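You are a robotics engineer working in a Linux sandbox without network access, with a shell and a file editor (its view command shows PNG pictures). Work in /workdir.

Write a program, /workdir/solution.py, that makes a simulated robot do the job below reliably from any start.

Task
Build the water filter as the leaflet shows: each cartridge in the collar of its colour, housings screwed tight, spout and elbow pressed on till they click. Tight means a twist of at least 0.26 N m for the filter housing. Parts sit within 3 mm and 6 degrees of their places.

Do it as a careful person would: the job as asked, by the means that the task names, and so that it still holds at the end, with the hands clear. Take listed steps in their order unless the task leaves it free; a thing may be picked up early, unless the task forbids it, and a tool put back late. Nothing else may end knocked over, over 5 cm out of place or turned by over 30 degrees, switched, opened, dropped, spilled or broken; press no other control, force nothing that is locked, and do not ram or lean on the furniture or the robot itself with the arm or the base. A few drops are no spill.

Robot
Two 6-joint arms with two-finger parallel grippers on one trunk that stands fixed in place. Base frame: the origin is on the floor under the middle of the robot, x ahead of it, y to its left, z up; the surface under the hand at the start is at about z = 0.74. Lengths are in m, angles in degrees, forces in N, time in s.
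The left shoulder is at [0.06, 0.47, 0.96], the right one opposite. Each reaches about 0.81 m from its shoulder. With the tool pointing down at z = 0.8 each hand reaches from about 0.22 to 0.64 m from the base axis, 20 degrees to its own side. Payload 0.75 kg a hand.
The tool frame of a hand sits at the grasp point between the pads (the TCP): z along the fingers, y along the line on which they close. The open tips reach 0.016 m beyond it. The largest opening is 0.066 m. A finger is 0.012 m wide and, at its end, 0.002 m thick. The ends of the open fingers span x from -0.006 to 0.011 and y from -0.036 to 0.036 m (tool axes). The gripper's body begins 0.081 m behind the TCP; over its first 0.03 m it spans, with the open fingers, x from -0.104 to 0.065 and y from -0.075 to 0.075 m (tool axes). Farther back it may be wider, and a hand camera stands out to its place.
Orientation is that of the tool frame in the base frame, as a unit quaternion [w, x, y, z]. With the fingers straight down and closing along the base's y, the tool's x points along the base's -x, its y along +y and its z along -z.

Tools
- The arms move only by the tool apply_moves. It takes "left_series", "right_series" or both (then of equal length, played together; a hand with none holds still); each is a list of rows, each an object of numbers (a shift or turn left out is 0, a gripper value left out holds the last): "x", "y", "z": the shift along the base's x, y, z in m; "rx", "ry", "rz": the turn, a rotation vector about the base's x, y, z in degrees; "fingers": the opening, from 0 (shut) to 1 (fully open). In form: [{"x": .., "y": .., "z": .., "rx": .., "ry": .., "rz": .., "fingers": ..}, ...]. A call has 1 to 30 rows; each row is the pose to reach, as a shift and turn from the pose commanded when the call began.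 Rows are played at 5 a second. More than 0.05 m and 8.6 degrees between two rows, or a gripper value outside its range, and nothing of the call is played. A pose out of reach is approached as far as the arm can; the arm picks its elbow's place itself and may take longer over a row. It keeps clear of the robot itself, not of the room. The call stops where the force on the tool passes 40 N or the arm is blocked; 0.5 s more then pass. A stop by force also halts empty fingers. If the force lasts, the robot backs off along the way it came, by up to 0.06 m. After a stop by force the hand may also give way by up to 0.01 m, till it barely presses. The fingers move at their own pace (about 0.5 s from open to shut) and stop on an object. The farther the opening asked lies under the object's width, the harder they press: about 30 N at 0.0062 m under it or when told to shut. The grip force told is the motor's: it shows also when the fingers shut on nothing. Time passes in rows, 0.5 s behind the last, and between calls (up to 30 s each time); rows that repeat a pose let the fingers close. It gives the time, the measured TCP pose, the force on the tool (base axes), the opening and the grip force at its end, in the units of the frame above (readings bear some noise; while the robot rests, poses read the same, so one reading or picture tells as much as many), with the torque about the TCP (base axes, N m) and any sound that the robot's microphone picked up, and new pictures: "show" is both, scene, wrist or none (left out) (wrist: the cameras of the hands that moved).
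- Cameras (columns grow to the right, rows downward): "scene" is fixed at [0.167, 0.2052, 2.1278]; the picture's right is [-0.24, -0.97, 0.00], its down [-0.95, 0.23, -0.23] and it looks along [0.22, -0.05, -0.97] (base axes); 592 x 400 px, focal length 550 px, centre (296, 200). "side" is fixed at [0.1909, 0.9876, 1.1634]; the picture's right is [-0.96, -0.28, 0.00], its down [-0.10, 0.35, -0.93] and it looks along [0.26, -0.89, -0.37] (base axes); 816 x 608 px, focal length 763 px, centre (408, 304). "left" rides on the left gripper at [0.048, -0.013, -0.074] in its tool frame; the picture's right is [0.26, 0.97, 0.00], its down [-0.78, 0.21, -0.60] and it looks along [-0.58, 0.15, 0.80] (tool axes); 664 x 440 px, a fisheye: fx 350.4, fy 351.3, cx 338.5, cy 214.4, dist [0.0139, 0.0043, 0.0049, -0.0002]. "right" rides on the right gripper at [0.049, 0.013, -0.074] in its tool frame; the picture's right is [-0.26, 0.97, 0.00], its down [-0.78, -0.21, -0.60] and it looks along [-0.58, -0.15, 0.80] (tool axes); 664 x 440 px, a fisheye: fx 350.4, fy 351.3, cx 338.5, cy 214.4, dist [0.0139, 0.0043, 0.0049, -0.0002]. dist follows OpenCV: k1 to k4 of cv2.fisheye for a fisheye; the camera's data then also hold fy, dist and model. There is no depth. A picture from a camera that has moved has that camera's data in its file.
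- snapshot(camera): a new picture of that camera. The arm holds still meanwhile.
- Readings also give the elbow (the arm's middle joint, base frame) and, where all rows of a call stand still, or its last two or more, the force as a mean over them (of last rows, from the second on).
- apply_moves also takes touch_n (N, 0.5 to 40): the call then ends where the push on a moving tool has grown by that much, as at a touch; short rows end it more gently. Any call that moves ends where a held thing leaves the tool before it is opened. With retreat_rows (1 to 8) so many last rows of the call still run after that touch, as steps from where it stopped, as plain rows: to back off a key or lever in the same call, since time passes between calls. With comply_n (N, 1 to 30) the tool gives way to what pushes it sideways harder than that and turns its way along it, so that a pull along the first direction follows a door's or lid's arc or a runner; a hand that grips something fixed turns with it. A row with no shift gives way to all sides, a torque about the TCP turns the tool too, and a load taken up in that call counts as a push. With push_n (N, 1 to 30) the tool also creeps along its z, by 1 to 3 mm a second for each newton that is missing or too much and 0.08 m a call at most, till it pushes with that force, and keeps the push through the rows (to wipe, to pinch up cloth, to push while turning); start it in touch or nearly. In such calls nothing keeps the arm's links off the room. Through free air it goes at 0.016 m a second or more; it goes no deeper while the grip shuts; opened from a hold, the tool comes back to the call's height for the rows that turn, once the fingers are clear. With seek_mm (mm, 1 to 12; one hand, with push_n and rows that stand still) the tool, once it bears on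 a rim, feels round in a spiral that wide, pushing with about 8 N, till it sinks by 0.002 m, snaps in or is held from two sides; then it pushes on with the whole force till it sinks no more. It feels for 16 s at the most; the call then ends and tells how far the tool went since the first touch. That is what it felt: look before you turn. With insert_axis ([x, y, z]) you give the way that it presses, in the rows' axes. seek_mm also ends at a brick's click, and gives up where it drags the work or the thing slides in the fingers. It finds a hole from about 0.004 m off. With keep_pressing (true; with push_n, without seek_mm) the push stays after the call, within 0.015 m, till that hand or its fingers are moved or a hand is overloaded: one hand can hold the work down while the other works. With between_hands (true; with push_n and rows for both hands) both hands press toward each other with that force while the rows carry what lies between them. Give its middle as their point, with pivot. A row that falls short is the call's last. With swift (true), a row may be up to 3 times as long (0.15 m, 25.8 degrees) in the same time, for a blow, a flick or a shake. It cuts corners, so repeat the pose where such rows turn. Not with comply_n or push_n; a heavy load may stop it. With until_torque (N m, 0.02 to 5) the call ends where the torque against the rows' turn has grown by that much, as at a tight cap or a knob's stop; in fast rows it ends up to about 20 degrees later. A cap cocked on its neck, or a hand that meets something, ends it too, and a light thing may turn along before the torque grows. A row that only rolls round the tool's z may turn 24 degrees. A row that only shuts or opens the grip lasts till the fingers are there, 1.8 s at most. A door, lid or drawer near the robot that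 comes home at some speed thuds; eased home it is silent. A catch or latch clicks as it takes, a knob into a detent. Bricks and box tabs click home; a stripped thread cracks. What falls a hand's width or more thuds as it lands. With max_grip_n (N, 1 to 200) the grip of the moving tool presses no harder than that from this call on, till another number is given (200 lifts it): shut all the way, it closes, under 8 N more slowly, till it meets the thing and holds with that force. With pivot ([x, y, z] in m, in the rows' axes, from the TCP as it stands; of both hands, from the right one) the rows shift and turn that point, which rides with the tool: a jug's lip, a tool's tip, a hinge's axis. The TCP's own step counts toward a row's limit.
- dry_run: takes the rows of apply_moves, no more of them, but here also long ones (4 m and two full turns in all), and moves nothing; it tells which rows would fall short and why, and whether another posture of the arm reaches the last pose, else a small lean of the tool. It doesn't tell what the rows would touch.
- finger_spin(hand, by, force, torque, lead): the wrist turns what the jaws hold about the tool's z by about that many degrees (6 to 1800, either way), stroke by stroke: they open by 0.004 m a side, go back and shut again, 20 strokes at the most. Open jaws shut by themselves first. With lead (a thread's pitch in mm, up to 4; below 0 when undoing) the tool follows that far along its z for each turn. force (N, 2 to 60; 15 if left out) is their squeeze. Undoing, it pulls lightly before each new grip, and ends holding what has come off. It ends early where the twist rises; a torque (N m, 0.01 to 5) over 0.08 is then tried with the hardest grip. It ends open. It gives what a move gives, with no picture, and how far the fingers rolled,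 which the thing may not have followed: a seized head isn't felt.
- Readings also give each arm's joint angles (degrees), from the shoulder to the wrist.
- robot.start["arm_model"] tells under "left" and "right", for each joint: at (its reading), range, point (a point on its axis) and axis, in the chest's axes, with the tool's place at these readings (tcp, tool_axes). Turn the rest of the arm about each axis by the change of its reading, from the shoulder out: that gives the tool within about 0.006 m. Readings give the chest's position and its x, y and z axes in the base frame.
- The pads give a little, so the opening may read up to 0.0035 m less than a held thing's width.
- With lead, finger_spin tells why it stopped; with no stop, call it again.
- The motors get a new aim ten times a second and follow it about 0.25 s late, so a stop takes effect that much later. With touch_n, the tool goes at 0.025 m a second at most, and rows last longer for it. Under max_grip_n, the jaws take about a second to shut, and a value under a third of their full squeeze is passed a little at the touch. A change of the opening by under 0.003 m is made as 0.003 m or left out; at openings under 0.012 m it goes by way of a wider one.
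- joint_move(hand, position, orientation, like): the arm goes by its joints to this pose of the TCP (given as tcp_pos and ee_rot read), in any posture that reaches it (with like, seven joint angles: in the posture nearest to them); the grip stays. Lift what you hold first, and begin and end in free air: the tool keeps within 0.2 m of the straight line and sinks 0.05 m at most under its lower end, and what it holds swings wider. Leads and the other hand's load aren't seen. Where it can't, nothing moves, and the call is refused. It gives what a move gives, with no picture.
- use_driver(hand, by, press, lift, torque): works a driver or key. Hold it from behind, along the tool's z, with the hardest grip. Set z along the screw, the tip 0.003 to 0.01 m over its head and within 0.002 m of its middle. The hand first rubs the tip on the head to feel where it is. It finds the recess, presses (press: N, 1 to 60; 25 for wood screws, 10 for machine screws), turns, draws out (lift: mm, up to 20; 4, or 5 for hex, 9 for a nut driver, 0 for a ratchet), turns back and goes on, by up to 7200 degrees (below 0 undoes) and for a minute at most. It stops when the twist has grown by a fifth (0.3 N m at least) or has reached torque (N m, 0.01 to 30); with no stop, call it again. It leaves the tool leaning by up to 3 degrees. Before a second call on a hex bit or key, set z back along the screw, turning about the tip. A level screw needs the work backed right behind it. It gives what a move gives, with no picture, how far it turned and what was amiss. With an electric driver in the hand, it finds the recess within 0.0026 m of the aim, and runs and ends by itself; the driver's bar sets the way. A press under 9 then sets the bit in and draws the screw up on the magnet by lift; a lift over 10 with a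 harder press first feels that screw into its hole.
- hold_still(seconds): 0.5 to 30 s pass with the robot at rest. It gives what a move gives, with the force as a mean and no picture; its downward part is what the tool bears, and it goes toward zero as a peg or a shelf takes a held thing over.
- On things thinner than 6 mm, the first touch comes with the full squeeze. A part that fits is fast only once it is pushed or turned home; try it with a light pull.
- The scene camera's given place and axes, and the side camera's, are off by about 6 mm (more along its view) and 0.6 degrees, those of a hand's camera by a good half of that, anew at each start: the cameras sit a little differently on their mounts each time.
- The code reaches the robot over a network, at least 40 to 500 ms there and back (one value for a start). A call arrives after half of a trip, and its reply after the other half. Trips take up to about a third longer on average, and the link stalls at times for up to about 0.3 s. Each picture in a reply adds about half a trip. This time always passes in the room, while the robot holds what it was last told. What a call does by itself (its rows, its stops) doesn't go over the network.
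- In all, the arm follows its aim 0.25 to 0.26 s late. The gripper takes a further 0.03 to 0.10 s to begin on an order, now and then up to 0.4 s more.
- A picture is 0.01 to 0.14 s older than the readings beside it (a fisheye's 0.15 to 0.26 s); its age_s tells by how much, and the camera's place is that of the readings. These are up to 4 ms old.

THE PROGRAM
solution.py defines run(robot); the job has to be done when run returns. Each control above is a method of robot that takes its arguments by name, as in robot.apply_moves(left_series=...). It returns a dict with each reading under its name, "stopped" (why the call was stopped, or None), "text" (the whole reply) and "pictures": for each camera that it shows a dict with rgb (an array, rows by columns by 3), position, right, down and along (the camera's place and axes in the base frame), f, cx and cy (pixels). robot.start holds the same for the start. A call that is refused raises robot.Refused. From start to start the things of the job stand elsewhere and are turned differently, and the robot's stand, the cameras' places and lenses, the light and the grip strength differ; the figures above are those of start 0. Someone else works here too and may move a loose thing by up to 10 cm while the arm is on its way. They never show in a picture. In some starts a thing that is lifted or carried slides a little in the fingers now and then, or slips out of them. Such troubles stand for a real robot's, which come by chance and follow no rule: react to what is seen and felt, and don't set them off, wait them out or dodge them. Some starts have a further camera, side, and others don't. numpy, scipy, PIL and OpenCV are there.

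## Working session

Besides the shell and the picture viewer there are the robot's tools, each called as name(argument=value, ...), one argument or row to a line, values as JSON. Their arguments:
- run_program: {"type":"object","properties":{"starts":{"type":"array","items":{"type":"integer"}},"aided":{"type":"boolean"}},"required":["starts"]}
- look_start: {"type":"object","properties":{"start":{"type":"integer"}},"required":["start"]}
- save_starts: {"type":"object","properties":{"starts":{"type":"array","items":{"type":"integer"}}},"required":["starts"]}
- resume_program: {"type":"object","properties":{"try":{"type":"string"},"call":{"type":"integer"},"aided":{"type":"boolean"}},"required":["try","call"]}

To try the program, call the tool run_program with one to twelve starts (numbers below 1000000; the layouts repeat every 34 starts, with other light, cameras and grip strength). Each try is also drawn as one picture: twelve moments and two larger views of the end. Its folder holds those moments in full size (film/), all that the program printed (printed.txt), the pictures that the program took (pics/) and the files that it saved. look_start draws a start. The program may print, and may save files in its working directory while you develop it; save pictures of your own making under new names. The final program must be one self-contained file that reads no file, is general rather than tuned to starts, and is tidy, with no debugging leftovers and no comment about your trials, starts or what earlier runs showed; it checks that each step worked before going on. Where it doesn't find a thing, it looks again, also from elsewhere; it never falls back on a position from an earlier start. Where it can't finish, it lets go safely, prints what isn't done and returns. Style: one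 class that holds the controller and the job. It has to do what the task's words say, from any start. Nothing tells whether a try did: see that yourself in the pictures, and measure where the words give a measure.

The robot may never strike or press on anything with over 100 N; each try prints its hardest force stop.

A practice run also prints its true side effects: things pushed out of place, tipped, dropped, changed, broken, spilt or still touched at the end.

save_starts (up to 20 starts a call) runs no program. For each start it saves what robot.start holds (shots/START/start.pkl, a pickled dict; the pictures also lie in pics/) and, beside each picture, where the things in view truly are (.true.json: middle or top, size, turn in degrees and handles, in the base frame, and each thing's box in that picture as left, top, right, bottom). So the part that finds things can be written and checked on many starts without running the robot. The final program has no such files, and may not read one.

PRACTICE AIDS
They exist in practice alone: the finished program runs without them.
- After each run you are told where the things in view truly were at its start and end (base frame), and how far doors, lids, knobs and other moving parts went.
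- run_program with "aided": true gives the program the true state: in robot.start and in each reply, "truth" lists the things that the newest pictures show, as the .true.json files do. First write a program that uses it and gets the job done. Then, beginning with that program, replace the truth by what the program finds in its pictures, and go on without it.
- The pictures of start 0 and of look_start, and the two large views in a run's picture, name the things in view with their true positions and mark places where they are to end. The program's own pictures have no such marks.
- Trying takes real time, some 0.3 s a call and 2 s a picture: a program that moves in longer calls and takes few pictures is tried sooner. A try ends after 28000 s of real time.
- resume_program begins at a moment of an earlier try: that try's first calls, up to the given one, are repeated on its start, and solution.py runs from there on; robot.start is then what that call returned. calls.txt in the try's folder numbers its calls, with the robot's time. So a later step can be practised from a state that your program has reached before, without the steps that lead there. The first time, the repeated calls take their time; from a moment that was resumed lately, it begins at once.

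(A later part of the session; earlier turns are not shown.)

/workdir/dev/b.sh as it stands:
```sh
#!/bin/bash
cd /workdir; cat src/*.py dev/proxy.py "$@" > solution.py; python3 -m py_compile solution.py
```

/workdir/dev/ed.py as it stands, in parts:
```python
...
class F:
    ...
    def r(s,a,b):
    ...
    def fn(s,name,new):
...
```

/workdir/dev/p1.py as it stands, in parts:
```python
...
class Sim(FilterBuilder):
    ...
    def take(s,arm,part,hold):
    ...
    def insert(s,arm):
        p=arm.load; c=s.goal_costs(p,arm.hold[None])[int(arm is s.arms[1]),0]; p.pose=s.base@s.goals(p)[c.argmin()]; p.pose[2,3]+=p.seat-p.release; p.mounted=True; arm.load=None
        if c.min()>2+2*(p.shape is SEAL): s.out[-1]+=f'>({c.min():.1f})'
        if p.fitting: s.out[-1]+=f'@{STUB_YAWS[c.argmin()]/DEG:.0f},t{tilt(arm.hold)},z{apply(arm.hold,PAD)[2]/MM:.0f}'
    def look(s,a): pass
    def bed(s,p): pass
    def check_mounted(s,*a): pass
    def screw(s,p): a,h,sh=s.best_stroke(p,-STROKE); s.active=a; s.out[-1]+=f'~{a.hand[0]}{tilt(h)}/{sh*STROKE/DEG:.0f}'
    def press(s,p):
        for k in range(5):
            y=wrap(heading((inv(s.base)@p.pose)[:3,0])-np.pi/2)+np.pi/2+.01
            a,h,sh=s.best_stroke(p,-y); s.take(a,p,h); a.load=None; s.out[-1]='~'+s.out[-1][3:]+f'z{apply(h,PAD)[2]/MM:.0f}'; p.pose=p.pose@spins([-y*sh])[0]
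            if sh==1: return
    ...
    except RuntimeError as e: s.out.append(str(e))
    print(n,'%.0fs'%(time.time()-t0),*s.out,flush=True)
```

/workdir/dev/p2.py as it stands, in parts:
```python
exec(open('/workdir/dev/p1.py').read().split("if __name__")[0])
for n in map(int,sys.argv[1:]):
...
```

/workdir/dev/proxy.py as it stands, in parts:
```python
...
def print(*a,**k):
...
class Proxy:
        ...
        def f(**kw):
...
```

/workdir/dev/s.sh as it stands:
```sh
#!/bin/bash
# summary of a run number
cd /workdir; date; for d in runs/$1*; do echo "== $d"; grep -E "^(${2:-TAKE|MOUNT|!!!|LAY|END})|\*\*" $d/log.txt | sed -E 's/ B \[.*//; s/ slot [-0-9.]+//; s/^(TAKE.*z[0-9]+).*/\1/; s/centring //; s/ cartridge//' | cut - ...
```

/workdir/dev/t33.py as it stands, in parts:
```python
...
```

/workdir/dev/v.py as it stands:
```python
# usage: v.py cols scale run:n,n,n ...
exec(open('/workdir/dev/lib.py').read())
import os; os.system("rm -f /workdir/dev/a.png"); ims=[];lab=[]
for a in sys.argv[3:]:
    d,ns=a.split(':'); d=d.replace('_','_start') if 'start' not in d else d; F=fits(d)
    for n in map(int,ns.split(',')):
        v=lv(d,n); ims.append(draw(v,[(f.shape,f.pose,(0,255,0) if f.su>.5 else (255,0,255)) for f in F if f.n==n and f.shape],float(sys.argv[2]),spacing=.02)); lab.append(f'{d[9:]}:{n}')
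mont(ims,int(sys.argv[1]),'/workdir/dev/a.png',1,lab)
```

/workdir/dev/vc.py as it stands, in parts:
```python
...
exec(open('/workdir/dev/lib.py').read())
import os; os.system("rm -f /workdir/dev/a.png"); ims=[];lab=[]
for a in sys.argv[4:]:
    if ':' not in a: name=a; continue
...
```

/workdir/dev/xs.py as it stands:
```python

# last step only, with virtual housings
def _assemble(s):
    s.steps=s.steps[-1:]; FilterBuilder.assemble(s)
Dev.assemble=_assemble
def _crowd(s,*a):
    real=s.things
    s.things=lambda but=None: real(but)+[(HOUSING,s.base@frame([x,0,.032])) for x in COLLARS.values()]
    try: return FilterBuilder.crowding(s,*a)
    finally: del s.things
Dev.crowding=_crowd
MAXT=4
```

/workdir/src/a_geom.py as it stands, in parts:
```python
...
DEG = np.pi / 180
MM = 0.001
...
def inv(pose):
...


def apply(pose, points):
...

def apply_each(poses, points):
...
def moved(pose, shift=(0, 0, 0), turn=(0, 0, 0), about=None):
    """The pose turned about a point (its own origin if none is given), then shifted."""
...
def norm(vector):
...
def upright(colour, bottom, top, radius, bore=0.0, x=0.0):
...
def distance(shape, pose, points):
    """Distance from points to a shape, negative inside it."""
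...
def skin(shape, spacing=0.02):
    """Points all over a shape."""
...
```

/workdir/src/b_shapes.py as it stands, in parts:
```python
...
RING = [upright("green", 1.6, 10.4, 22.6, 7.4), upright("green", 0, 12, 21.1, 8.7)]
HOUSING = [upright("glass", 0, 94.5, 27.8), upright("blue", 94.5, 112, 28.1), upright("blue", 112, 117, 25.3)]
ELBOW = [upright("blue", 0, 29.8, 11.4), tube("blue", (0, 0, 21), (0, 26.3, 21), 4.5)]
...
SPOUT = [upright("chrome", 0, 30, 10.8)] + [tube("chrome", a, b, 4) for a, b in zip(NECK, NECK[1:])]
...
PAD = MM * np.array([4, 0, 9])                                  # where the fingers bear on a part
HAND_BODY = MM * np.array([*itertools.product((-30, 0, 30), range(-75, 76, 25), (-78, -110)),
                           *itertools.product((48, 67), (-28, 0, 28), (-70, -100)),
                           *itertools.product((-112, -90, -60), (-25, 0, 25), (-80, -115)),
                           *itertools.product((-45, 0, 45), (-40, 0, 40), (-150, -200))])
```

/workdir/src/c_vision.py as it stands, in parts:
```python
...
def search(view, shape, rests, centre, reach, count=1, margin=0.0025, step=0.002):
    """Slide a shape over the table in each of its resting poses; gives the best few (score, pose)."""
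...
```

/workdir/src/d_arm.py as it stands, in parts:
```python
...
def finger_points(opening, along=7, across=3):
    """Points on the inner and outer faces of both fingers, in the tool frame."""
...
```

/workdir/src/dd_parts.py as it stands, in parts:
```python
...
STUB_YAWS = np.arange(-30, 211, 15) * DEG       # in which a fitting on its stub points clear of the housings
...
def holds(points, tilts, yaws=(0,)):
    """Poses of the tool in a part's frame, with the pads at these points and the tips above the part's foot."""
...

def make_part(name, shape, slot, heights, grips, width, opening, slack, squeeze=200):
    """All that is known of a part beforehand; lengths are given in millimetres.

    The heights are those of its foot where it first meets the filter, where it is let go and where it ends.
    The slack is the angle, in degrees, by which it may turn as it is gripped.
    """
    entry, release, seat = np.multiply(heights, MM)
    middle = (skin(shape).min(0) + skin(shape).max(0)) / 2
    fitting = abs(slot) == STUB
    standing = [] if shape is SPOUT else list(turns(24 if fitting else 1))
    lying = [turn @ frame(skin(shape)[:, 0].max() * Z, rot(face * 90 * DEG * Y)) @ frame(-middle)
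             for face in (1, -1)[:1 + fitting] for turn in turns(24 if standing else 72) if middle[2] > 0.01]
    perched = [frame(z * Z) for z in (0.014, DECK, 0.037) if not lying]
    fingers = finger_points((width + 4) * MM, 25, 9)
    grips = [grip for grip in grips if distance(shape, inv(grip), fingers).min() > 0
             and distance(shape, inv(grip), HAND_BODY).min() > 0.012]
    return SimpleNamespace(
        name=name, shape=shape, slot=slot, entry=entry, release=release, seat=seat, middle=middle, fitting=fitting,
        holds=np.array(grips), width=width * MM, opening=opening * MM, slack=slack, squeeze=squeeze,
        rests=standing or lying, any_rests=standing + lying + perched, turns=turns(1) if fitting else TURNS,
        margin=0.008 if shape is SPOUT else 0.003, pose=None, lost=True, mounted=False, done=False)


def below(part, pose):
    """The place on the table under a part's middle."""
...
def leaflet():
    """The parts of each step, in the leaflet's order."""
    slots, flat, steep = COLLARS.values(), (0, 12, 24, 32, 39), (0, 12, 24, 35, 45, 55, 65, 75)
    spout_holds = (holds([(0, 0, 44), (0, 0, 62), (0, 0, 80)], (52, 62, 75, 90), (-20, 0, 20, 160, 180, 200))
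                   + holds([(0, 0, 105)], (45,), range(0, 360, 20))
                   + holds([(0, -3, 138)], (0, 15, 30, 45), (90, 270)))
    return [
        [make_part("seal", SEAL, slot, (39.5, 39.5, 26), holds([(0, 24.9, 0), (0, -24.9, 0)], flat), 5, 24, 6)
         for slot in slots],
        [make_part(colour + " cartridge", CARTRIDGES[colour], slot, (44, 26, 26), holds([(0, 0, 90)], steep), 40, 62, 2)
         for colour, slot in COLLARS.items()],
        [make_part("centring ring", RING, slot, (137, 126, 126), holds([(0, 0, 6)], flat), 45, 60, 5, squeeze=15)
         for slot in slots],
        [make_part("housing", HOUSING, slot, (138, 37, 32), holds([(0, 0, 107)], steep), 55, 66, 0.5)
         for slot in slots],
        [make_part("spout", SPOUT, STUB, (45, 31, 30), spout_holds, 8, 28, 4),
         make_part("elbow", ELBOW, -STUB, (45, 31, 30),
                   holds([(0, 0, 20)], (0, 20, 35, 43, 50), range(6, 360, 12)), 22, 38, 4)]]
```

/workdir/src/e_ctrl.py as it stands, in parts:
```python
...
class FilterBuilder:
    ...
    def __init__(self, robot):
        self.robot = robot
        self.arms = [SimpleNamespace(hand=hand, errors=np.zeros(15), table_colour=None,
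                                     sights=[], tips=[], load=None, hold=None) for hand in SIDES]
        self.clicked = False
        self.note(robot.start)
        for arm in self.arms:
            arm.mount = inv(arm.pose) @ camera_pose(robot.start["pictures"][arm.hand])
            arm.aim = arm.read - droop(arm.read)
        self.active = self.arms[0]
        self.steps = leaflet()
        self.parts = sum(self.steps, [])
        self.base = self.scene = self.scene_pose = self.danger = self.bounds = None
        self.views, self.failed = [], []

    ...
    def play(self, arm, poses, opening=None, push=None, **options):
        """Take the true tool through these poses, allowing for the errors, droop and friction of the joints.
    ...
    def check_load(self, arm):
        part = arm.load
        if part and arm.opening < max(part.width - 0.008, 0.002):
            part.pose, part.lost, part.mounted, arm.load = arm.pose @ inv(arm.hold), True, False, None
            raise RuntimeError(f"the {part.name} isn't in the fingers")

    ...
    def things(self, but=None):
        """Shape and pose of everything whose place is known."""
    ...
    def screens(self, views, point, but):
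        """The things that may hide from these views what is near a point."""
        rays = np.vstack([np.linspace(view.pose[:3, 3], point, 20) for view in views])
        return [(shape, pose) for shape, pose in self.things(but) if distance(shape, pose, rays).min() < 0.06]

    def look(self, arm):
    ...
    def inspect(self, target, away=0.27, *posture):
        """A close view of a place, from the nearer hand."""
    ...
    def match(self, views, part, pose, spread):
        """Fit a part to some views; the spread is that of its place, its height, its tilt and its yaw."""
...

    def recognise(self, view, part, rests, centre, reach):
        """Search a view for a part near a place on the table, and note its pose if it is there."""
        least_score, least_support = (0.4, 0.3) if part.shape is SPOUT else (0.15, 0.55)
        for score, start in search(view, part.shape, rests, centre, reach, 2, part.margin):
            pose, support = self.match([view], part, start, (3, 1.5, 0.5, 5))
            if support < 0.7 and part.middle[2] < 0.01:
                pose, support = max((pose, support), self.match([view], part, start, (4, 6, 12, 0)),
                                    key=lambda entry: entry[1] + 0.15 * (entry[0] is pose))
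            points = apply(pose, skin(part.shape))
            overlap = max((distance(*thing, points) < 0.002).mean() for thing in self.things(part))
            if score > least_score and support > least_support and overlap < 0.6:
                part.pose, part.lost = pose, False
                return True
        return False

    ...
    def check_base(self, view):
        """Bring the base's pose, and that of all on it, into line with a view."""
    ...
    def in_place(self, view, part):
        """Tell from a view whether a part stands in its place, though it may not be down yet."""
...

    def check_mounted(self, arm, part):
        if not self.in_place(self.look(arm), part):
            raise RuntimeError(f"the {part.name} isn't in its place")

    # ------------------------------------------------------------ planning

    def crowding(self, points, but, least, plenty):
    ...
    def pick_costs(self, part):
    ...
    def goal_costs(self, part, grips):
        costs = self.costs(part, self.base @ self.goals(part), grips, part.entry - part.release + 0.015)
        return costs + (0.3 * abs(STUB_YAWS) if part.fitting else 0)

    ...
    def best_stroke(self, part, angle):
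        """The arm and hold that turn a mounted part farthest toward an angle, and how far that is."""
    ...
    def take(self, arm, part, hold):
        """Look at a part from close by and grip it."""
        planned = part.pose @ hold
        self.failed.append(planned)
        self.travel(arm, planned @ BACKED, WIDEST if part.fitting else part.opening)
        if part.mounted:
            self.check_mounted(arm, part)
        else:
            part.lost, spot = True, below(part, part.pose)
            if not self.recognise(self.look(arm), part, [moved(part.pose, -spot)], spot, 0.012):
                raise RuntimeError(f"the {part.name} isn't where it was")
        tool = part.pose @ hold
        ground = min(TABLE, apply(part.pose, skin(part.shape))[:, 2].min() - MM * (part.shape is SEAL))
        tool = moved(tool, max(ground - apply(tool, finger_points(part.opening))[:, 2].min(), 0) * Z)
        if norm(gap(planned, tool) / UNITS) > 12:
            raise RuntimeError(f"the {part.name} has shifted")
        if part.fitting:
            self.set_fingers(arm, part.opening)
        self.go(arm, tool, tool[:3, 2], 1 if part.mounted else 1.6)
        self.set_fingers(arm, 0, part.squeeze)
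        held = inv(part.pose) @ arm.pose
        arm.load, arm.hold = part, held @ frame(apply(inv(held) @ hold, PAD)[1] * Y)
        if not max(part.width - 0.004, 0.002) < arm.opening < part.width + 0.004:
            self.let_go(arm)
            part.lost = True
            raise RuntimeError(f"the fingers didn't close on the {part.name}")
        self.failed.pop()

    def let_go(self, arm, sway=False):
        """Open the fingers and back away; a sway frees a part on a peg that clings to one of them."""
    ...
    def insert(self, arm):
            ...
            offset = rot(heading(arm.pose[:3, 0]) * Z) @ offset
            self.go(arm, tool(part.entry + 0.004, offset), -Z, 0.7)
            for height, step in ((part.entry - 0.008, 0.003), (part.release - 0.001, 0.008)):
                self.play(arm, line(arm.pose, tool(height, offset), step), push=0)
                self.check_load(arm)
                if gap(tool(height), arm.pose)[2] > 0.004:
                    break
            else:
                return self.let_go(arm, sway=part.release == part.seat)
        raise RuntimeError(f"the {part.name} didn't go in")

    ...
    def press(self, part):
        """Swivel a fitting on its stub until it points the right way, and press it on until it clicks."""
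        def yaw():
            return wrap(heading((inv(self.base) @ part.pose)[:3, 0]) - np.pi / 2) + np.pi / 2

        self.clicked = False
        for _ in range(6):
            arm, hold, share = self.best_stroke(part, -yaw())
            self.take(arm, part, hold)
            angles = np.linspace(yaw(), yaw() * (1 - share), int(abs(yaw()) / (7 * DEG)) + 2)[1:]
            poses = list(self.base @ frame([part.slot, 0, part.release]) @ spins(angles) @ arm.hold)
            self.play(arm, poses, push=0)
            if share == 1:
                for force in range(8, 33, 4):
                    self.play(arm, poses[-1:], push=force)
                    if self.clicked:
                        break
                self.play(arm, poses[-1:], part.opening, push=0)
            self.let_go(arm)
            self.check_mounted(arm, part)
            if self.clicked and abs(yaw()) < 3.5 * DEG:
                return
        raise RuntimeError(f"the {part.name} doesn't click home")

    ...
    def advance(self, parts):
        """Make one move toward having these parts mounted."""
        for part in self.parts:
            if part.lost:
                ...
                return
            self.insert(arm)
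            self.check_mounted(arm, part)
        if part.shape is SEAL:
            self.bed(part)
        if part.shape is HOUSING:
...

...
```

```bash
cd /workdir && python3 - <<'E'
import sys; sys.path.insert(0,'dev')
from ed import F
with F('b') as f:
    f.r('upright("blue", 94.5, 112, 28.1)','upright("blue", 94.5, 112.5, 28.3)')
with F('dd') as f:
    f.r("""    fingers = finger_points((width + 4) * MM, 25, 9)
    grips = [grip for grip in grips if distance(shape, inv(grip), fingers).min() > 0
             and distance(shape, inv(grip), HAND_BODY).min() > 0.012]""","""    fingers = np.vstack([finger_points(apart * MM, 25, 9) for apart in (widths[1] + 1, opening)])
    grips = [grip for grip in grips if distance(shape, inv(grip), fingers).min() > 0
             and distance(shape, inv(grip), HAND_BODY).min() > 0.008]""")
    f.r("grips, width, opening","grips, widths, opening")
    f.r("width=width * MM,","widths=np.multiply(widths, MM),")
    f.r("    The slack is the angle,","    The widths bound what the fingers read when they hold it. The slack is the angle,")
    a=f.s.index("    spout_holds = "); b=f.s.index("    return [\n        [make_part(\"seal\"")
    f.s=f.s[:a]+"""    spout_holds = holds([(0, 0, 21), (0, 0, 46), (0, 0, 75)], (45, 53, 62, 75, 90), range(0, 360, 20))
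"""+f.s[b:]
    f.r("flat), 5, 24, 6)","flat), (2, 9), 24, 6)")
    f.r("steep), 40, 62, 2)","steep), (36, 44), 62, 2)")
    f.r("flat), 45, 60, 5,","flat), (41, 49), 60, 5,")
    f.r("steep), 55, 66, 0.5)","steep), (51, 59), 66, 0.5)")
    f.r("spout_holds, 8, 28, 4)","spout_holds, (4, 26), 36, 4)")
    f.r("12)), 22, 38, 4)","12)), (18, 26), 38, 4)")
with F('e') as f:
    f.r("max(part.width - 0.008, 0.002)","max(part.widths[0] - 0.004, 0.002)")
    f.r("max(part.width - 0.004, 0.002) < arm.opening < part.width + 0.004","part.widths[0] < arm.opening < part.widths[1]")
    f.fn('recognise','''
    def recognise(self, view, part, rests, centre, reach, strictness=1.0):
        """Search a view for a part near a place on the table, and note its pose if it is there."""
        least_score, least_support = strictness * np.array((0.4, 0.3) if part.shape is SPOUT else (0.15, 0.7))
        for score, start in search(view, part.shape, rests, centre, reach, 2, part.margin):
            pose, support = self.match([view], part, start, (3, 1.5, 0.5, 5))
            if support < 0.7 and part.middle[2] < 0.01:
                pose, support = max((pose, support), self.match([view], part, start, (4, 6, 12, 0)),
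                                    key=lambda entry: entry[1] + 0.15 * (entry[0] is pose))
            points = apply(pose, skin(part.shape))
            overlap = max((distance(*thing, points) < 0.002).mean() for thing in self.things(part))
            if score > least_score and support > least_support and overlap < 0.6:
                part.pose, part.lost = pose, False
                return True
        return False
''')
    f.r("""        if part.mounted:
            self.check_mounted(arm, part)
        else:
            part.lost, spot = True, below(part, part.pose)
            if not self.recognise(self.look(arm), part, [moved(part.pose, -spot)], spot, 0.012):""","""        if part.mounted:
            self.check_base(self.look(arm))
        else:
            part.lost, spot = True, below(part, part.pose)
            if not self.recognise(self.look(arm), part, [moved(part.pose, -spot)], spot, 0.012, 0.8):""")
    f.fn('check_mounted','''
    def check_mounted(self, arm, part):
        view = self.inspect(apply(self.base, [part.slot, 0, 0.09]), 0.23, 0, 0, 30) if part.shape is SPOUT else self.look(arm)
        if not self.in_place(view, part):
            raise RuntimeError(f"the {part.name} isn't in its place")
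''')
    f.r("""        return costs + (0.3 * abs(STUB_YAWS) if part.fitting else 0)""","""        if part.fitting:        # best held by its socket, and set on the right way round at once
            costs += 0.5 * abs(STUB_YAWS) + (STUB_YAWS != 0) + 150 * (apply_each(grips, PAD[None])[..., 2] - 0.02)
        return costs""")
    f.r("""                return self.let_go(arm, sway=part.release == part.seat)""","""                return None if part.fitting else self.let_go(arm, sway=part.release == part.seat)""")
    f.r("""            self.insert(arm)
            self.check_mounted(arm, part)
""","""            self.insert(arm)
            if not part.fitting:
                self.check_mounted(arm, part)
""")
    f.r("""        self.clicked = False
        for _ in range(6):
            arm, hold, share = self.best_stroke(part, -yaw())
            self.take(arm, part, hold)
""","""        self.clicked, arm = False, self.active
        for _ in range(8):
            if arm.load:
                share = int(abs(yaw()) < 8 * DEG)
            else:
                arm, hold, share = self.best_stroke(part, -yaw())
                self.take(arm, part, hold)
""")
    f.r("""                self.play(arm, poses[-1:], part.opening, push=0)
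""","""                self.play(arm, poses[-1:], push=0)
""")
with F('dev/p1.py') as f:
    f.r("p.mounted=True; arm.load=None","p.mounted=True; arm.load=None")
    f.r("            a,h,sh=s.best_stroke(p,-y);","            if abs(y)<.1: return\n            a,h,sh=s.best_stroke(p,-y);")
    f.r("*s.out,flush","*(s.out if 'ALL' in os.environ else s.out[next((i for i,o in enumerate(s.out) if o[:2] in('sp','el')),-1):]),flush")
    f.r("NM={","import os\nNM={")
E
python3 dev/chk.py; python3 dev/t33.py housing | head -2;  (python3 dev/p1.py 0 1 2 3 4 5 6 7 & python3 dev/p1.py 34 35 36 37 38 39 40 41; wait)
```

```text
UNUSED __init__
lines 1402 long 9
housing 102 old [0.44 0.64 0.79 0.98] new [0.74 0.82 0.93 1.  ]
[1.23 0.44] [0.71 0.54]
34 27s sp:l0>LAY sp:r-28>(2.3)@0,t62,z21 el:l35>(2.1)@30,t35,z20 ~l35z20
0 27s sp:l-28>(4.1)@105,t62,z21 ~r-45z75 ~r-53(2.4)z21 ~r45z75 ~r45z75 el:l35>(2.1)@30,t35,z20 ~l35z20
35 8s sp:r-37(8.1)>(2.0)@0,t53,z21 el:l35@0,t35,z20
1 14s sp:r-37(8.0)>(4.6)@195,t53,z21 ~r-45z75 ~r45z75 ~r45z75 ~r-45z75 el:l35@0,t35,z20
36 12s sp:r0>LAY ce:r-24 ho:l0~l0/260 ho:r35~l24/130 ho:l45~l0/260 sp:r-28>(2.4)@0,t62,z21 el:l35@0,t35,z20
2 17s sp:r0>LAY ce:r-24 ho:l0~l0/260 ho:r35~l24/130 ho:l45~l0/260 sp:r-28>(4.6)@105,t62,z21 ~r-53(3.1)z21 ~r45z75 ~r45z75 el:l35@0,t35,z20
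37 16s sp:r0(6.5)>LAY ho:r12>LAY ho:l0~l0/260 sp:r-37@0,t53,z21 el:l35@0,t35,z20
38 7s sp:r-28>(2.5)@0,t62,z21 el:l35@0,t35,z20
3 14s sp:r37(7.3)>(4.3)@105,t-53,z21 ~r45z75 ~r45z75 el:l35@0,t35,z20
39 12s sp:r28(2.5)>LAY ce:l12 ce:r-32 ho:l0~l0/260 ho:l24~l0/260 ho:r45~l0/260 sp:r-37@0,t53,z21 el:l35@0,t35,z20
4 13s sp:r-28>(4.6)@105,t62,z21 ~r-53(2.0)z75 ~r45z75 ~r-45z75 el:l35@0,t35,z20
40 15s sp:r0(2.7)>LAY sp:r-37@0,t53,z21 el:l-35>(2.1)@45,t-35,z20 ~l35z20
5 17s sp:r0(6.5)>LAY ce:l12 ce:r-32 ho:l0~l0/260 ho:l24~l0/260 ho:r45~l0/260 sp:l-28>(4.2)@105,t62,z21 ~r-53z46 ~r45z75 ~r45z75 el:l35@0,t35,z20
41 21s sp:r20(3.7)>LAY sp:r0>LAY sp:r-37@0,t53,z21 el:l43@0,t43,z20
6 19s sp:r20(3.8)>LAY sp:r-28>(4.6)@105,t62,z21 ~r45z75 ~r45z75 ~r45z75 el:l-35>(2.1)@45,t-35,z20 ~l35z20
7 108s el:l0>LAY el:l0>LAY el:l0>LAY el:l0>LAY el:l0>LAY el:l0>LAY el:l0>LAY el:l0>LAY el:l0>LAY el:l0>LAY el:l0>LAY el:l0>LAY el:l0>LAY el:l0>LAY too many tries
```

```bash
cd /workdir && python3 - <<'E'
import sys; sys.path.insert(0,'dev')
from ed import F
with F('dd') as f:
    f.r("""    spout_holds = holds([(0, 0, 21), (0, 0, 46), (0, 0, 75)], (45, 53, 62, 75, 90), range(0, 360, 20))
""","""    spout_holds = holds([z * Z for z in (21, 46, 75, 105)], (45, 53, 62, 75, 90), range(0, 360, 20))
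""")
with F('e') as f:
    f.r("+ 0.6 * np.ceil(angle / angles[1:])","+ 1.2 * np.ceil(angle / angles[1:])")
    f.r("(min(room) < 0.003 or self.pick_costs(part).min() == np.inf)","(min(room) < 0.003 or min(room) < 0.07 and self.pick_costs(part).min() == np.inf)")
E
(python3 dev/p1.py 7 0 1 & python3 dev/p1.py 2 3 4; wait); dev/b.sh dev/xs.py
```

```text
2 17s sp:r0>LAY ce:r-24 ho:l0~l0/260 ho:r35~l24/130 ho:l45~l0/260 sp:r-28>(4.6)@105,t62,z21 ~r45z105 ~r45z75 el:l35@0,t35,z20
Trying again: no hand can get at the spout.
Trying again: no hand can get at the spout.
Trying again: no hand can get at the spout.
Trying again: no hand can get at the spout.
Trying again: no hand can get at the spout.
Trying again: no hand can get at the spout.
Trying again: no hand can get at the spout.
Trying again: no hand can get at the spout.
Trying again: no hand can get at the spout.
Trying again: no hand can get at the spout.
Trying again: no hand can get at the spout.
Trying again: no hand can get at the spout.
Trying again: no hand can get at the spout.
Trying again: no hand can get at the spout.
7 34s too many tries
3 20s sp:r0>LAY sp:l37>(4.2)@105,t-53,z21 ~r45z75 ~r45z75 el:l35@0,t35,z20
4 13s sp:r-28>(4.6)@105,t62,z21 ~r45z105 ~r45z75 el:l35@0,t35,z20
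0 28s sp:l-28>(4.1)@105,t62,z21 ~r45z105 ~r45z105 el:l35>(2.1)@30,t35,z20 ~l35z20
1 20s sp:r0>LAY sp:r-37>(4.6)@195,t53,z21 ~r-45z105 ~r-45z105 ~r-45z105 el:l35@0,t35,z20
```

run_program(
  starts=[4,6,7],
  aided=true,
)

```text
start 4: the program ran to its end; ended at 687 s after 366 calls; force stops 0; side effects: none; picture: runs/030_start4/film.png
truly, at the start (base frame, m): filter base middle [0.453, 0.11, 0.763], turned -90.0 degrees; housing seal middle [0.329, 0.301, 0.743], turned 150.0 degrees; sediment cartridge middle [0.586, 0.423, 0.795], turned 60.0 degrees; centring ring middle [0.328, 0.073, 0.746], turned -76.0 degrees; housing seal middle [0.318, 0.188, 0.743], turned 65.0 degrees; carbon cartridge middle [0.573, -0.008, 0.795], turned -98.0 degrees; centring ring middle [0.399, -0.199, 0.746], turned -152.0 degrees; housing seal middle [0.499, 0.352, 0.743], turned -11.0 degrees; resin cartridge middle [0.627, 0.246, 0.795], turned -47.0 degrees; centring ring middle [0.326, -0.008, 0.746], turned 67.0 degrees; filter housing middle [0.591, -0.203, 0.798], turned -177.0 degrees; filter housing middle [0.638, 0.17, 0.798], turned -173.0 degrees; filter housing middle [0.627, -0.082, 0.798], turned -14.0 degrees; inlet elbow middle [0.383, 0.383, 0.755], turned 75.0 degrees; swivel spout middle [0.446, -0.155, 0.752], turned 128.0 degrees; knurled clamp nut middle [0.393, -0.285, 0.753], turned -90.0 degrees
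truly, at the end (base frame, m): filter base middle [0.443, 0.105, 0.763], turned -93.0 degrees; housing seal middle [0.329, 0.301, 0.743], turned 150.0 degrees; sediment cartridge middle [0.586, 0.423, 0.795], turned 60.0 degrees; centring ring middle [0.328, 0.073, 0.746], turned -76.0 degrees; housing seal middle [0.318, 0.188, 0.743], turned 65.0 degrees; carbon cartridge middle [0.573, -0.008, 0.795], turned -98.0 degrees; centring ring middle [0.399, -0.199, 0.746], turned -152.0 degrees; housing seal middle [0.499, 0.352, 0.743], turned -11.0 degrees; resin cartridge middle [0.627, 0.246, 0.795], turned -47.0 degrees; centring ring middle [0.326, -0.008, 0.746], turned 67.0 degrees; filter housing middle [0.591, -0.203, 0.798], turned -177.0 degrees; filter housing middle [0.638, 0.17, 0.798], turned -173.0 degrees; filter housing middle [0.627, -0.082, 0.798], turned -14.0 degrees; inlet elbow middle [0.459, 0.247, 0.785], turned -94.0 degrees; swivel spout middle [0.41, -0.038, 0.848], turned -89.0 degrees; tall thumb nut middle [0.328, 0.567, 0.775], turned -90.0 degrees
Trying again: the spout didn't go in.
Not mounted: seal, seal, seal, yellow cartridge, black cartridge, orange cartridge, centring ring, centring ring, centring ring, housing, housing, housing

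start 6: the program ran to its end; ended at 165 s after 61 calls; force stops 0; side effects: none; picture: runs/030_start6/film.png
truly, at the start (base frame, m): filter base middle [0.503, 0.11, 0.763], turned -90.0 degrees; housing seal middle [0.344, 0.33, 0.743], turned -92.0 degrees; sediment cartridge middle [0.669, 0.33, 0.795], turned -170.0 degrees; centring ring middle [0.369, 0.1, 0.746], turned 170.0 degrees; housing seal middle [0.397, 0.206, 0.743], turned -143.0 degrees; carbon cartridge middle [0.604, 0.229, 0.795], turned 39.0 degrees; centring ring middle [0.384, 0.011, 0.746], turned 8.0 degrees; housing seal middle [0.637, 0.075, 0.743], turned -107.0 degrees; resin cartridge middle [0.425, 0.406, 0.795], turned -14.0 degrees; centring ring middle [0.396, -0.115, 0.746], turned 6.0 degrees; filter housing middle [0.535, 0.406, 0.798], turned -10.0 degrees; filter housing middle [0.709, -0.136, 0.798], turned -89.0 degrees; filter housing middle [0.628, -0.046, 0.798], turned 141.0 degrees; inlet elbow middle [0.359, 0.399, 0.755], turned -125.0 degrees; swivel spout middle [0.567, -0.163, 0.749], turned 119.0 degrees; spout holder middle [0.498, -0.118, 0.751], turned -90.0 degrees
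truly, at the end (base frame, m): filter base middle [0.503, 0.11, 0.763], turned -90.0 degrees; housing seal middle [0.344, 0.33, 0.743], turned -92.0 degrees; sediment cartridge middle [0.669, 0.33, 0.795], turned -170.0 degrees; centring ring middle [0.369, 0.1, 0.746], turned 170.0 degrees; housing seal middle [0.397, 0.206, 0.743], turned -143.0 degrees; carbon cartridge middle [0.604, 0.229, 0.795], turned 39.0 degrees; centring ring middle [0.384, 0.011, 0.746], turned 8.0 degrees; housing seal middle [0.637, 0.075, 0.743], turned -107.0 degrees; resin cartridge middle [0.425, 0.406, 0.795], turned -14.0 degrees; centring ring middle [0.396, -0.115, 0.746], turned 6.0 degrees; filter housing middle [0.535, 0.406, 0.798], turned -10.0 degrees; filter housing middle [0.709, -0.136, 0.798], turned -89.0 degrees; filter housing middle [0.367, -0.059, 0.798], turned 104.0 degrees; inlet elbow middle [0.359, 0.399, 0.755], turned -125.0 degrees; swivel spout middle [0.567, -0.163, 0.749], turned 119.0 degrees; spout holder middle [0.498, -0.118, 0.751], turned -90.0 degrees
Trying again: no hand can get at the spout.
Trying again: no hand can get at the spout.
Trying again: no hand can get at the spout.
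Trying again: no hand can get at the spout.

start 7: the program ran to its end; ended at 165 s after 67 calls; force stops 0; side effects: none; picture: runs/030_start7/film.png
truly, at the start (base frame, m): filter base middle [0.453, 0.11, 0.763], turned -90.0 degrees; housing seal middle [0.342, 0.394, 0.743], turned 119.0 degrees; sediment cartridge middle [0.545, 0.329, 0.795], turned -124.0 degrees; centring ring middle [0.316, 0.103, 0.746], turned 125.0 degrees; housing seal middle [0.452, 0.348, 0.743], turned 74.0 degrees; carbon cartridge middle [0.582, 0.185, 0.795], turned 99.0 degrees; centring ring middle [0.312, -0.008, 0.746], turned -159.0 degrees; housing seal middle [0.345, 0.236, 0.743], turned 180.0 degrees; resin cartridge middle [0.626, 0.392, 0.795], turned 117.0 degrees; centring ring middle [0.317, -0.098, 0.746], turned 104.0 degrees; filter housing middle [0.582, 0.101, 0.798], turned 67.0 degrees; filter housing middle [0.611, 0.006, 0.798], turned 145.0 degrees; filter housing middle [0.667, -0.114, 0.798], turned -105.0 degrees; inlet elbow middle [0.306, 0.301, 0.755], turned 171.0 degrees; swivel spout middle [0.581, -0.078, 0.749], turned -157.0 degrees; spout holder middle [0.454, -0.119, 0.751], turned -104.0 degrees
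truly, at the end (base frame, m): filter base middle [0.453, 0.11, 0.763], turned -90.0 degrees; housing seal middle [0.342, 0.394, 0.743], turned 119.0 degrees; sediment cartridge middle [0.545, 0.329, 0.795], turned -124.0 degrees; centring ring middle [0.316, 0.103, 0.746], turned 125.0 degrees; housing seal middle [0.452, 0.348, 0.743], turned 74.0 degrees; carbon cartridge middle [0.582, 0.185, 0.795], turned 99.0 degrees; centring ring middle [0.312, -0.008, 0.746], turned -159.0 degrees; housing seal middle [0.345, 0.236, 0.743], turned 180.0 degrees; resin cartridge middle [0.626, 0.392, 0.795], turned 117.0 degrees; centring ring middle [0.317, -0.098, 0.746], turned 104.0 degrees; filter housing middle [0.582, 0.101, 0.798], turned 67.0 degrees; filter housing middle [0.61, 0.009, 0.798], turned 147.0 degrees; filter housing middle [0.676, -0.067, 0.768], turned 2.0 degrees; inlet elbow middle [0.306, 0.301, 0.755], turned 171.0 degrees; swivel spout middle [0.581, -0.077, 0.749], turned -156.0 degrees; worn cartridge middle [0.588, -0.285, 0.776], turned -90.0 degrees
Trying again: the housing isn't in the fingers.
Trying again: no hand can get at the housing.
Trying again: no hand can get at the housing.
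Trying again: no hand can get at the housing.
```

```bash
cd /workdir && dev/s.sh 030 'TAKE|TOOK|MOUNT|!!!|LAY|END|FOUND (sp|el)'
```

```text
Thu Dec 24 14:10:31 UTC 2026
== runs/030_start4
FOUND elbow [390.9 381.4 739.4] [-0. 0. 1.] true [-130. -70.] foot 0 yaw 165 tilt 0 err [0.5 -1.4 -0.7]
FOUND spout [466.9 -231.3 747.7] [-0.5 0.9 -0. ] true [122. -7.] foot 0 yaw 218 tilt 89 err [-2.2 -0.1 -5. ]
TAKE spout right tilt -16 z21
TOOK w22.1 true [118. -10.] foot 0 yaw 222 tilt 89 err [-4.8 0.8 -5.2]
!!! Trying again: the spout didn't go in.
LAY [309.8 -195. 750.8]
TAKE spout right tilt -28 z21
TOOK w21.8 true [107.4 -78.6] foot -11 yaw 44 tilt 94 err [0.4 -8. -2. ]
MOUNT spout True [0.4 -0.1 0.2 -1.2 0.8 98.6] true [30.1 2.1] foot 28 yaw 93 tilt 4 err [-5.9 3.2 0. ]
TAKE spout right tilt 46 z75
TOOK w8.3 true [22.5 -5.3] foot 31 yaw 72 tilt 2 err [1.7 10.6 -2. ]
MOUNT spout True [-1.8 0.3 -0.3 0.5 0.2 3.1] true [4.7 -29.3] foot 28 yaw 14 tilt 3 err [-4.9 4.4 -0.8]
TAKE spout right tilt -45 z105
TOOK w8.3 true [2.5 -25.4] foot 31 yaw 14 tilt 2 err [-2.7 0.5 -2.8]
c[284] r 2 t551 2.1s [435.4 -45.3 875.4] F [-2. -2. 21.] Mz -0.03 w8.3/33 ** heard: snap
MOUNT spout True [1. -0.4 -0.5 -0.4 -0.3 8.3] true [3.5 -25.4] foot 30 yaw 10 tilt 0 err [0.6 1.1 -0.6]
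TAKE spout right tilt -45 z105
c[297] r 1 200 t578 1.5s [424.8 -32. 881.6] F [-5. -7. 2.] Mz -0.12 w8.3/33 ** heard: pop
TOOK w8.3 true [4.5 -25.3] foot 30 yaw 12 tilt 1 err [-0.4 1.1 -0.6]
c[302] r 2 t583 2.3s [424.6 -30.9 881.5] F [-1. -2. 21.] Mz 0.08 w8.3/33 ** heard: snap
MOUNT spout True [1.2 -0.3 -0.3 -0.5 -0.5 2.7] true [1.5 -25.5] foot 30 yaw 4 tilt 0 err [0.1 1.2 -0.3]
TAKE elbow left tilt 35 z20
TOOK w21.8 true [-132.5 -74.5] foot 0 yaw 169 tilt 0 err [2.4 -0.2 -0.3]
MOUNT elbow True [0.2 0.4 0.4 2.8 -1.7 -13.7] true [1.4 7.6] foot 31 yaw -13 tilt 0 err [0. -0.6 -0.3]
TAKE elbow left tilt 23 z20
TOOK w21.8 true [2.4 8.7] foot 31 yaw -15 tilt 0 err [-0.9 -1.7 -0.3]
c[361] l 2 t676 2.2s [450.4 252. 798.3] F [-4. 1. 19.] Mz 0.01 w21.8/33 ** heard: snap
MOUNT elbow True [-0.1 0.5 -0.8 2.3 -0.7 -2.6] true [0.4 8.5] foot 30 yaw -1 tilt 0 err [-0.3 -1.2 -0.6]
!!! Not mounted: seal, seal, seal, yellow, black cartridge, orange cartridge, ring, centring ring, centring ring, housing, housing, housing
END real 1212
== runs/030_start6
FOUND elbow [360.3 402.1 739.6] [-0. -0. 1.] true [-146. -144.] foot 0 yaw -35 tilt 0 err [-0.2 1.1 -0.5]
FOUND spout [554.5 -84.4 744.2] [0.5 -0.9 0. ] true [130. 64.] foot -7 yaw 209 tilt 93 err [-0. -1.8 -3.7]
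TAKE housing right tilt 45 z107
TOOK w54.7 true [233. 131.] foot 1 yaw 225 tilt 1 err [8.2 -7.7 -3.2]
LAY [370. -60. 740.]
!!! Trying again: no hand can get at the spout.
!!! Trying again: no hand can get at the spout.
!!! Trying again: no hand can get at the spout.
!!! Trying again: no hand can get at the spout.
== runs/030_start7
FOUND elbow [300.8 308.9 739.7] [-0. 0. 1.] true [-48. -147.] foot 0 yaw 261 tilt 0 err [0. 0.1 -0.4]
FOUND spout [494.6 -84. 752.9] [0.9 0.4 -0. ] true [45. 128.] foot -7 yaw -67 tilt 93 err [0.5 0.2 0.3]
TAKE housing right tilt 35 z107
TOOK w55.0 true [141. 215.] foot 0 yaw -14 tilt 1 err [1. -2.3 -0.2]
LAY [570. -100. 740.]
c[65] r 15 t163 4.0s [647.1 -121.9 985.8] F [-8. -6. -1.] Mz 0.05 w0.0/22 ** stopped in row 6 (right hand): the held thing left the tool; the commanded pose is now the me
!!! Trying again: the housing isn't in the fingers.
MOUNT housing False [152.3 197.2 96.2 0.7 -0.4 90.2] true [95. 223.] foot -8 yaw 92 tilt 90 err [57.5 -26.6 158.7]
!!! Trying again: no hand can get at the housing.
!!! Trying again: no hand can get at the housing.
!!! Trying again: no hand can get at the housing.
```

```bash
cd /workdir && awk '/TAKE housing/{f=1} f' runs/030_start7/log.txt | cut -c1-150 | head -32; awk '/TAKE housing/{f=1} f' runs/030_start6/log.txt | cut -c1-150 | head -20; ls runs/030_start7 runs/030_start6| grep v0[4-6] | xargs
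```

```text
TAKE housing right slot 0.082 tilt 35 z107 [34. 72. -65. -14. 50. 25.]
c[54] r 18 t151 5.2s [635.6 -120.5 900.1] F [3. 0. 3.] Mz -0.01 w66.0/0
c[55] snap right 1.8s
S 55 housing 0.80 [662. -113.] 0.0s
F 55 housing 0.95 [-1.5 0.3 -0.7 0.2 0.1 0.1]
c[56] r 6 t153 2.0s [659.5 -105.8 861. ] F [-17. -11. -0.] Mz -0.03 w66.0/0
c[57] r 1 t154 1.2s [662.9 -111.4 860.6] F [-10. -8. 2.] Mz 0.03 w66.0/0
c[58] r 1 t155 0.7s [662.4 -111.5 857.3] F [-15. -8. 1.] Mz -0.05 w66.0/0
c[59] r 1 t156 0.8s [662.1 -111.9 855.9] F [-15. -10. 1.] Mz -0.04 w66.0/0
c[60] r 4 t157 1.2s [660.4 -110. 860.5] F [-16. -10. 1.] Mz -0.04 w66.0/0
c[61] r 1 t158 0.8s [660.7 -109.8 859.8] F [-3. -2. 1.] Mz -0.09 w66.0/0
c[62] r 1 t159 0.8s [660.4 -111.2 856.1] F [-15. -11. 2.] Mz 0.09 w66.0/0
c[63] r 1 t160 1.0s [661.6 -110.4 857.8] F [-16. -10. 0.] Mz -0.03 w66.0/0
go 8 [0.4 0.1 -0.7 -0.1 -0. -0.1]
c[64] r 1 200 t162 2.2s [662.8 -110. 857.9] F [3. 2. 2.] Mz -0.1 w55.0/27
TOOK w55.0 true [141. 215.] foot 0 yaw -14 tilt 1 err [1. -2.3 -0.2] B [0.453, 0.11] -90.0
LAY [570. -100. 740.]
c[65] r 15 t163 4.0s [647.1 -121.9 985.8] F [-8. -6. -1.] Mz 0.05 w0.0/22 ** stopped in row 6 (right hand): the held thing left the tool; the commande
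!!! Trying again: the housing isn't in the fingers.
STATE 65 real 222
c[66] r 6 t165 2.1s [562.9 -153.7 1000.4] F [16. 11. 4.] Mz -0.09 w65.9/0
c[67] snap right 1.8s
F 67 ? 0.83 [1. 0. -0.1 -0. 0. -0.1]
MOUNT housing False [152.3 197.2 96.2 0.7 -0.4 90.2] true [95. 223.] foot -8 yaw 92 tilt 90 err [57.5 -26.6 158.7] B [0.453, 0.11] -90.0
S 67 housing 0.74 [672. -121.] 0.52 [672. -75.] 1.7s
F 67 housing 0.84 [-0.3 -1.7 -0.5 0. 0. 2.3]
FOUND housing [674.4 -122.9 767.8] [-0. 1. 0.] true [95. 223.] foot -8 yaw 92 tilt 90 err [-1.3 0.7 -0.1] B [0.453, 0.11] -90.0
!!! Trying again: no hand can get at the housing.
STATE 67 real 229
!!! Trying again: no hand can get at the housing.
STATE 67 real 230
!!! Trying again: no hand can get at the housing.
TAKE housing right slot -0.082 tilt 45 z107 [31. 71. -59. 31. 41. -46.]
c[50] r 14 t147 5.0s [606.1 -77.9 886.1] F [3. 1. 4.] Mz 0.03 w65.9/0
c[51] snap right 2.3s
S 51 housing 0.80 [633. -49.] 0.0s
F 51 housing 0.96 [0.9 -0.8 -1.3 -0. 0.1 -0. ]
c[52] r 6 t149 2.5s [623.5 -50.1 851.2] F [-16. -10. 2.] Mz -0.06 w65.9/0
c[53] r 1 t150 0.9s [621.2 -44.9 850.3] F [-16. -10. 1.] Mz -0.04 w65.9/0
c[54] r 1 t151 1.0s [621.7 -45.4 850. ] F [-17. -12. 1.] Mz 0.05 w65.9/0
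go 3 [-0.5 0.6 0.1 -0.2 -0.1 0.1]
c[55] r 1 200 t153 2.0s [623.8 -44.3 851.6] F [5. 3. 2.] Mz 0.0 w54.7/30
TOOK w54.7 true [233. 131.] foot 1 yaw 225 tilt 1 err [8.2 -7.7 -3.2] B [0.503, 0.11] -90.0
LAY [370. -60. 740.]
c[56] r 27 t159 11.7s [362.4 -53. 878.3] F [-0. 2. 3.] Mz -0.07 w54.7/30
c[57] snap right 2.5s
F 57 housing 0.73 [-6.8 -0.3 3.2 0.5 -0.3 -0.5]
F 57 ? 0.98 [-2. 0.2 -1.3 -0.1 -0. 0.2]
c[58] r 3 t161 3.0s [359.6 -57.6 866.2] F [0. 1. 3.] Mz -0.04 w54.7/30
c[59] r 4 t162 2.5s [359.4 -58.1 859.4] F [2. 0. 4.] Mz 0.03 w54.7/30
c[60] r 1 200 t164 1.6s [359.2 -57.3 859.4] F [1. 3. 4.] Mz -0.03 w65.7/0
c[61] r 5 t165 1.7s [329.2 -77.7 896.3] F [4. 7. -5.] Mz 0.06 w65.7/0
v040.pkl v043.pkl v045.pkl v047.pkl v049.pkl v051.pkl v057.pkl v042.pkl v045.pkl v047.pkl v049.pkl v051.pkl v053.pkl v055.pkl v067.pkl
```

```bash
cd /workdir && python3 dev/v.py 2 1 030_6:51,57 030_7:55,67
```

```text
(no output)
```

View /workdir/dev/a.png

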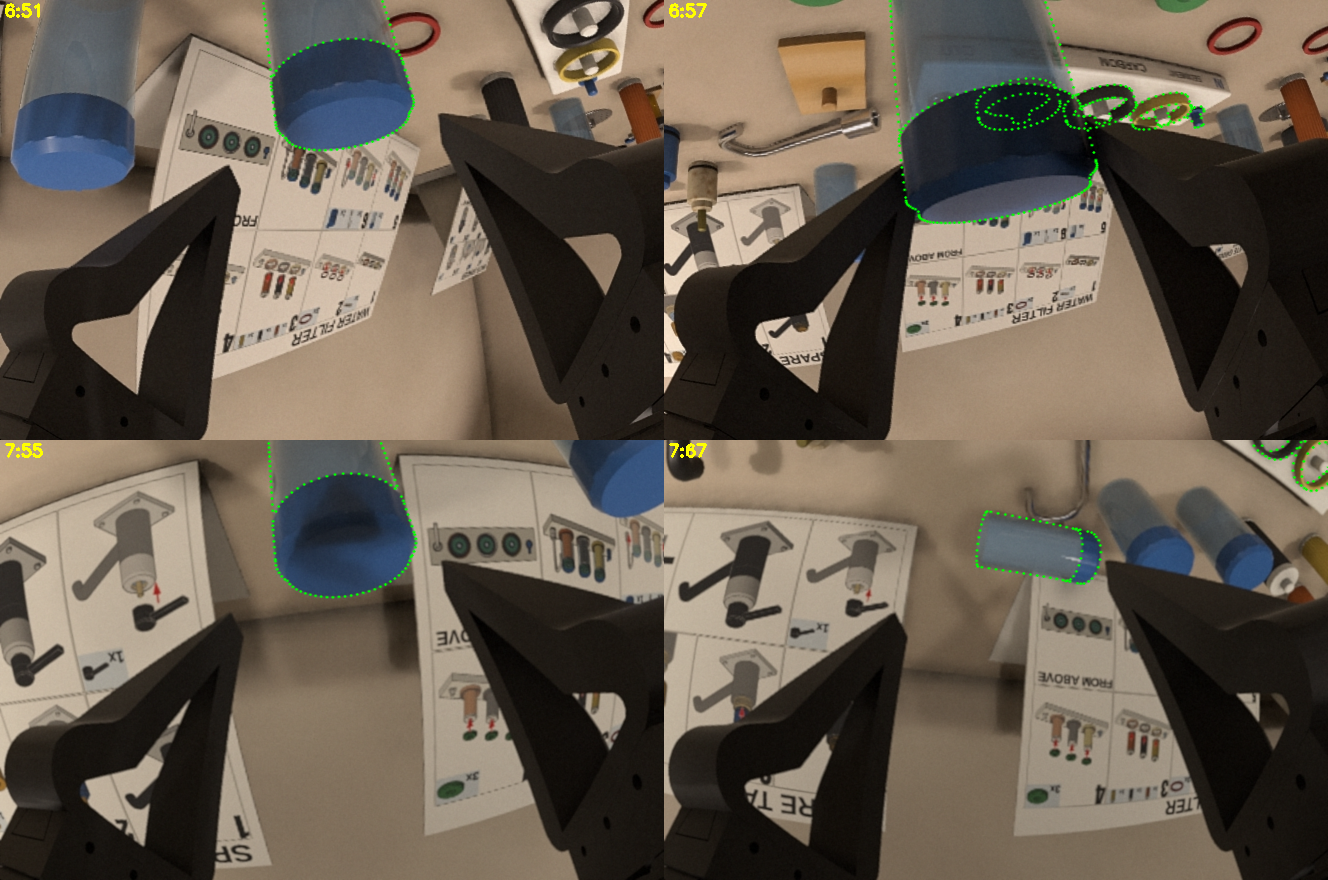

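```bash
cd /workdir && cat > solution.py <<'E'
import numpy as np
def run(robot):
    def t(r0):
        r=robot.snapshot(camera='right'); p=np.array(r0['right_tcp_pos'])
        x=min([x for x in r['truth'] if 'filter housing' in x['name']],key=lambda x:np.linalg.norm(x['centre'][:2]-p[:2]))
        print(round(p[2]*1e3),((x['centre']-p)*1e3).round(),x['tilt'],r0['right_grip_width'],r0['right_grip_force'],(r0['stopped'] or '')[:30])
    t(robot.start)
    for k in range(8):
        t(robot.apply_moves(right_series=[dict(z=.02,x=-.004,y=-.003)]))
    for k in range(4):
        t(robot.apply_moves(right_series=[dict(x=-.03,y=-.01)]))
E
```

```text
(no output)
```

resume_program(
  try="030_start7",
  call=64,
  aided=true,
)

```text
start 7: the program ran to its end; ended at 175 s after 25 calls; force stops 0; side effects: none; picture: runs/031_start7/film.png
truly, at the start (base frame, m): filter base middle [0.453, 0.11, 0.763], turned -90.0 degrees; housing seal middle [0.342, 0.394, 0.743], turned 119.0 degrees; sediment cartridge middle [0.545, 0.329, 0.795], turned -124.0 degrees; centring ring middle [0.316, 0.103, 0.746], turned 125.0 degrees; housing seal middle [0.452, 0.348, 0.743], turned 74.0 degrees; carbon cartridge middle [0.582, 0.185, 0.795], turned 99.0 degrees; centring ring middle [0.312, -0.008, 0.746], turned -159.0 degrees; housing seal middle [0.345, 0.236, 0.743], turned 180.0 degrees; resin cartridge middle [0.626, 0.392, 0.795], turned 117.0 degrees; centring ring middle [0.317, -0.098, 0.746], turned 104.0 degrees; filter housing middle [0.582, 0.101, 0.798], turned 67.0 degrees; filter housing middle [0.611, 0.006, 0.798], turned 145.0 degrees; filter housing middle [0.667, -0.114, 0.798], turned -105.0 degrees; inlet elbow middle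 [0.306, 0.301, 0.755], turned 171.0 degrees; swivel spout middle [0.581, -0.078, 0.749], turned -157.0 degrees; spout holder middle [0.454, -0.119, 0.751], turned -104.0 degrees
truly, at the end (base frame, m): filter base middle [0.453, 0.11, 0.763], turned -90.0 degrees; housing seal middle [0.342, 0.394, 0.743], turned 119.0 degrees; sediment cartridge middle [0.545, 0.329, 0.795], turned -124.0 degrees; centring ring middle [0.316, 0.103, 0.746], turned 125.0 degrees; housing seal middle [0.452, 0.348, 0.743], turned 74.0 degrees; carbon cartridge middle [0.582, 0.185, 0.795], turned 99.0 degrees; centring ring middle [0.312, -0.008, 0.746], turned -159.0 degrees; housing seal middle [0.345, 0.236, 0.743], turned 180.0 degrees; resin cartridge middle [0.626, 0.392, 0.795], turned 117.0 degrees; centring ring middle [0.317, -0.098, 0.746], turned 104.0 degrees; filter housing middle [0.582, 0.101, 0.798], turned 67.0 degrees; filter housing middle [0.611, 0.006, 0.798], turned 145.0 degrees; filter housing middle [0.66, -0.12, 0.798], turned -110.0 degrees; inlet elbow middle [0.306, 0.301, 0.755], turned 171.0 degrees; swivel spout middle [0.581, -0.078, 0.749], turned -157.0 degrees; new cartridge middle [0.498, -0.285, 0.776], turned -90.0 degrees
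858 [  5.  -3. -59.] 1 0.055 28.0 
859 [  4.  -4. -59.] 1 0.055 27.6 
880 [  5.  -4. -81.] 1 0.0558 0.5 
888 [  6.  -4. -90.] 0 0.0 21.3 stopped in row 1 (right hand):
896 [  9.  -2. -98.] 0 0.0 21.6 
919 [  13.    1. -121.] 0 0.0 20.9 
934 [  18.    4. -136.] 0 0.0 21.6 
952 [  22.    7. -154.] 0 0.0 21.8 
974 [  26.    9. -176.] 0 0.0 21.3 
982 [  52.   23. -184.] 0 0.0 20.9 
984 [  82.   31. -186.] 0 0.0 22.1 
987 [ 112.   42. -189.] 0 0.0 21.6 
990 [ 142.   51. -192.] 0 0.0 21.2
```

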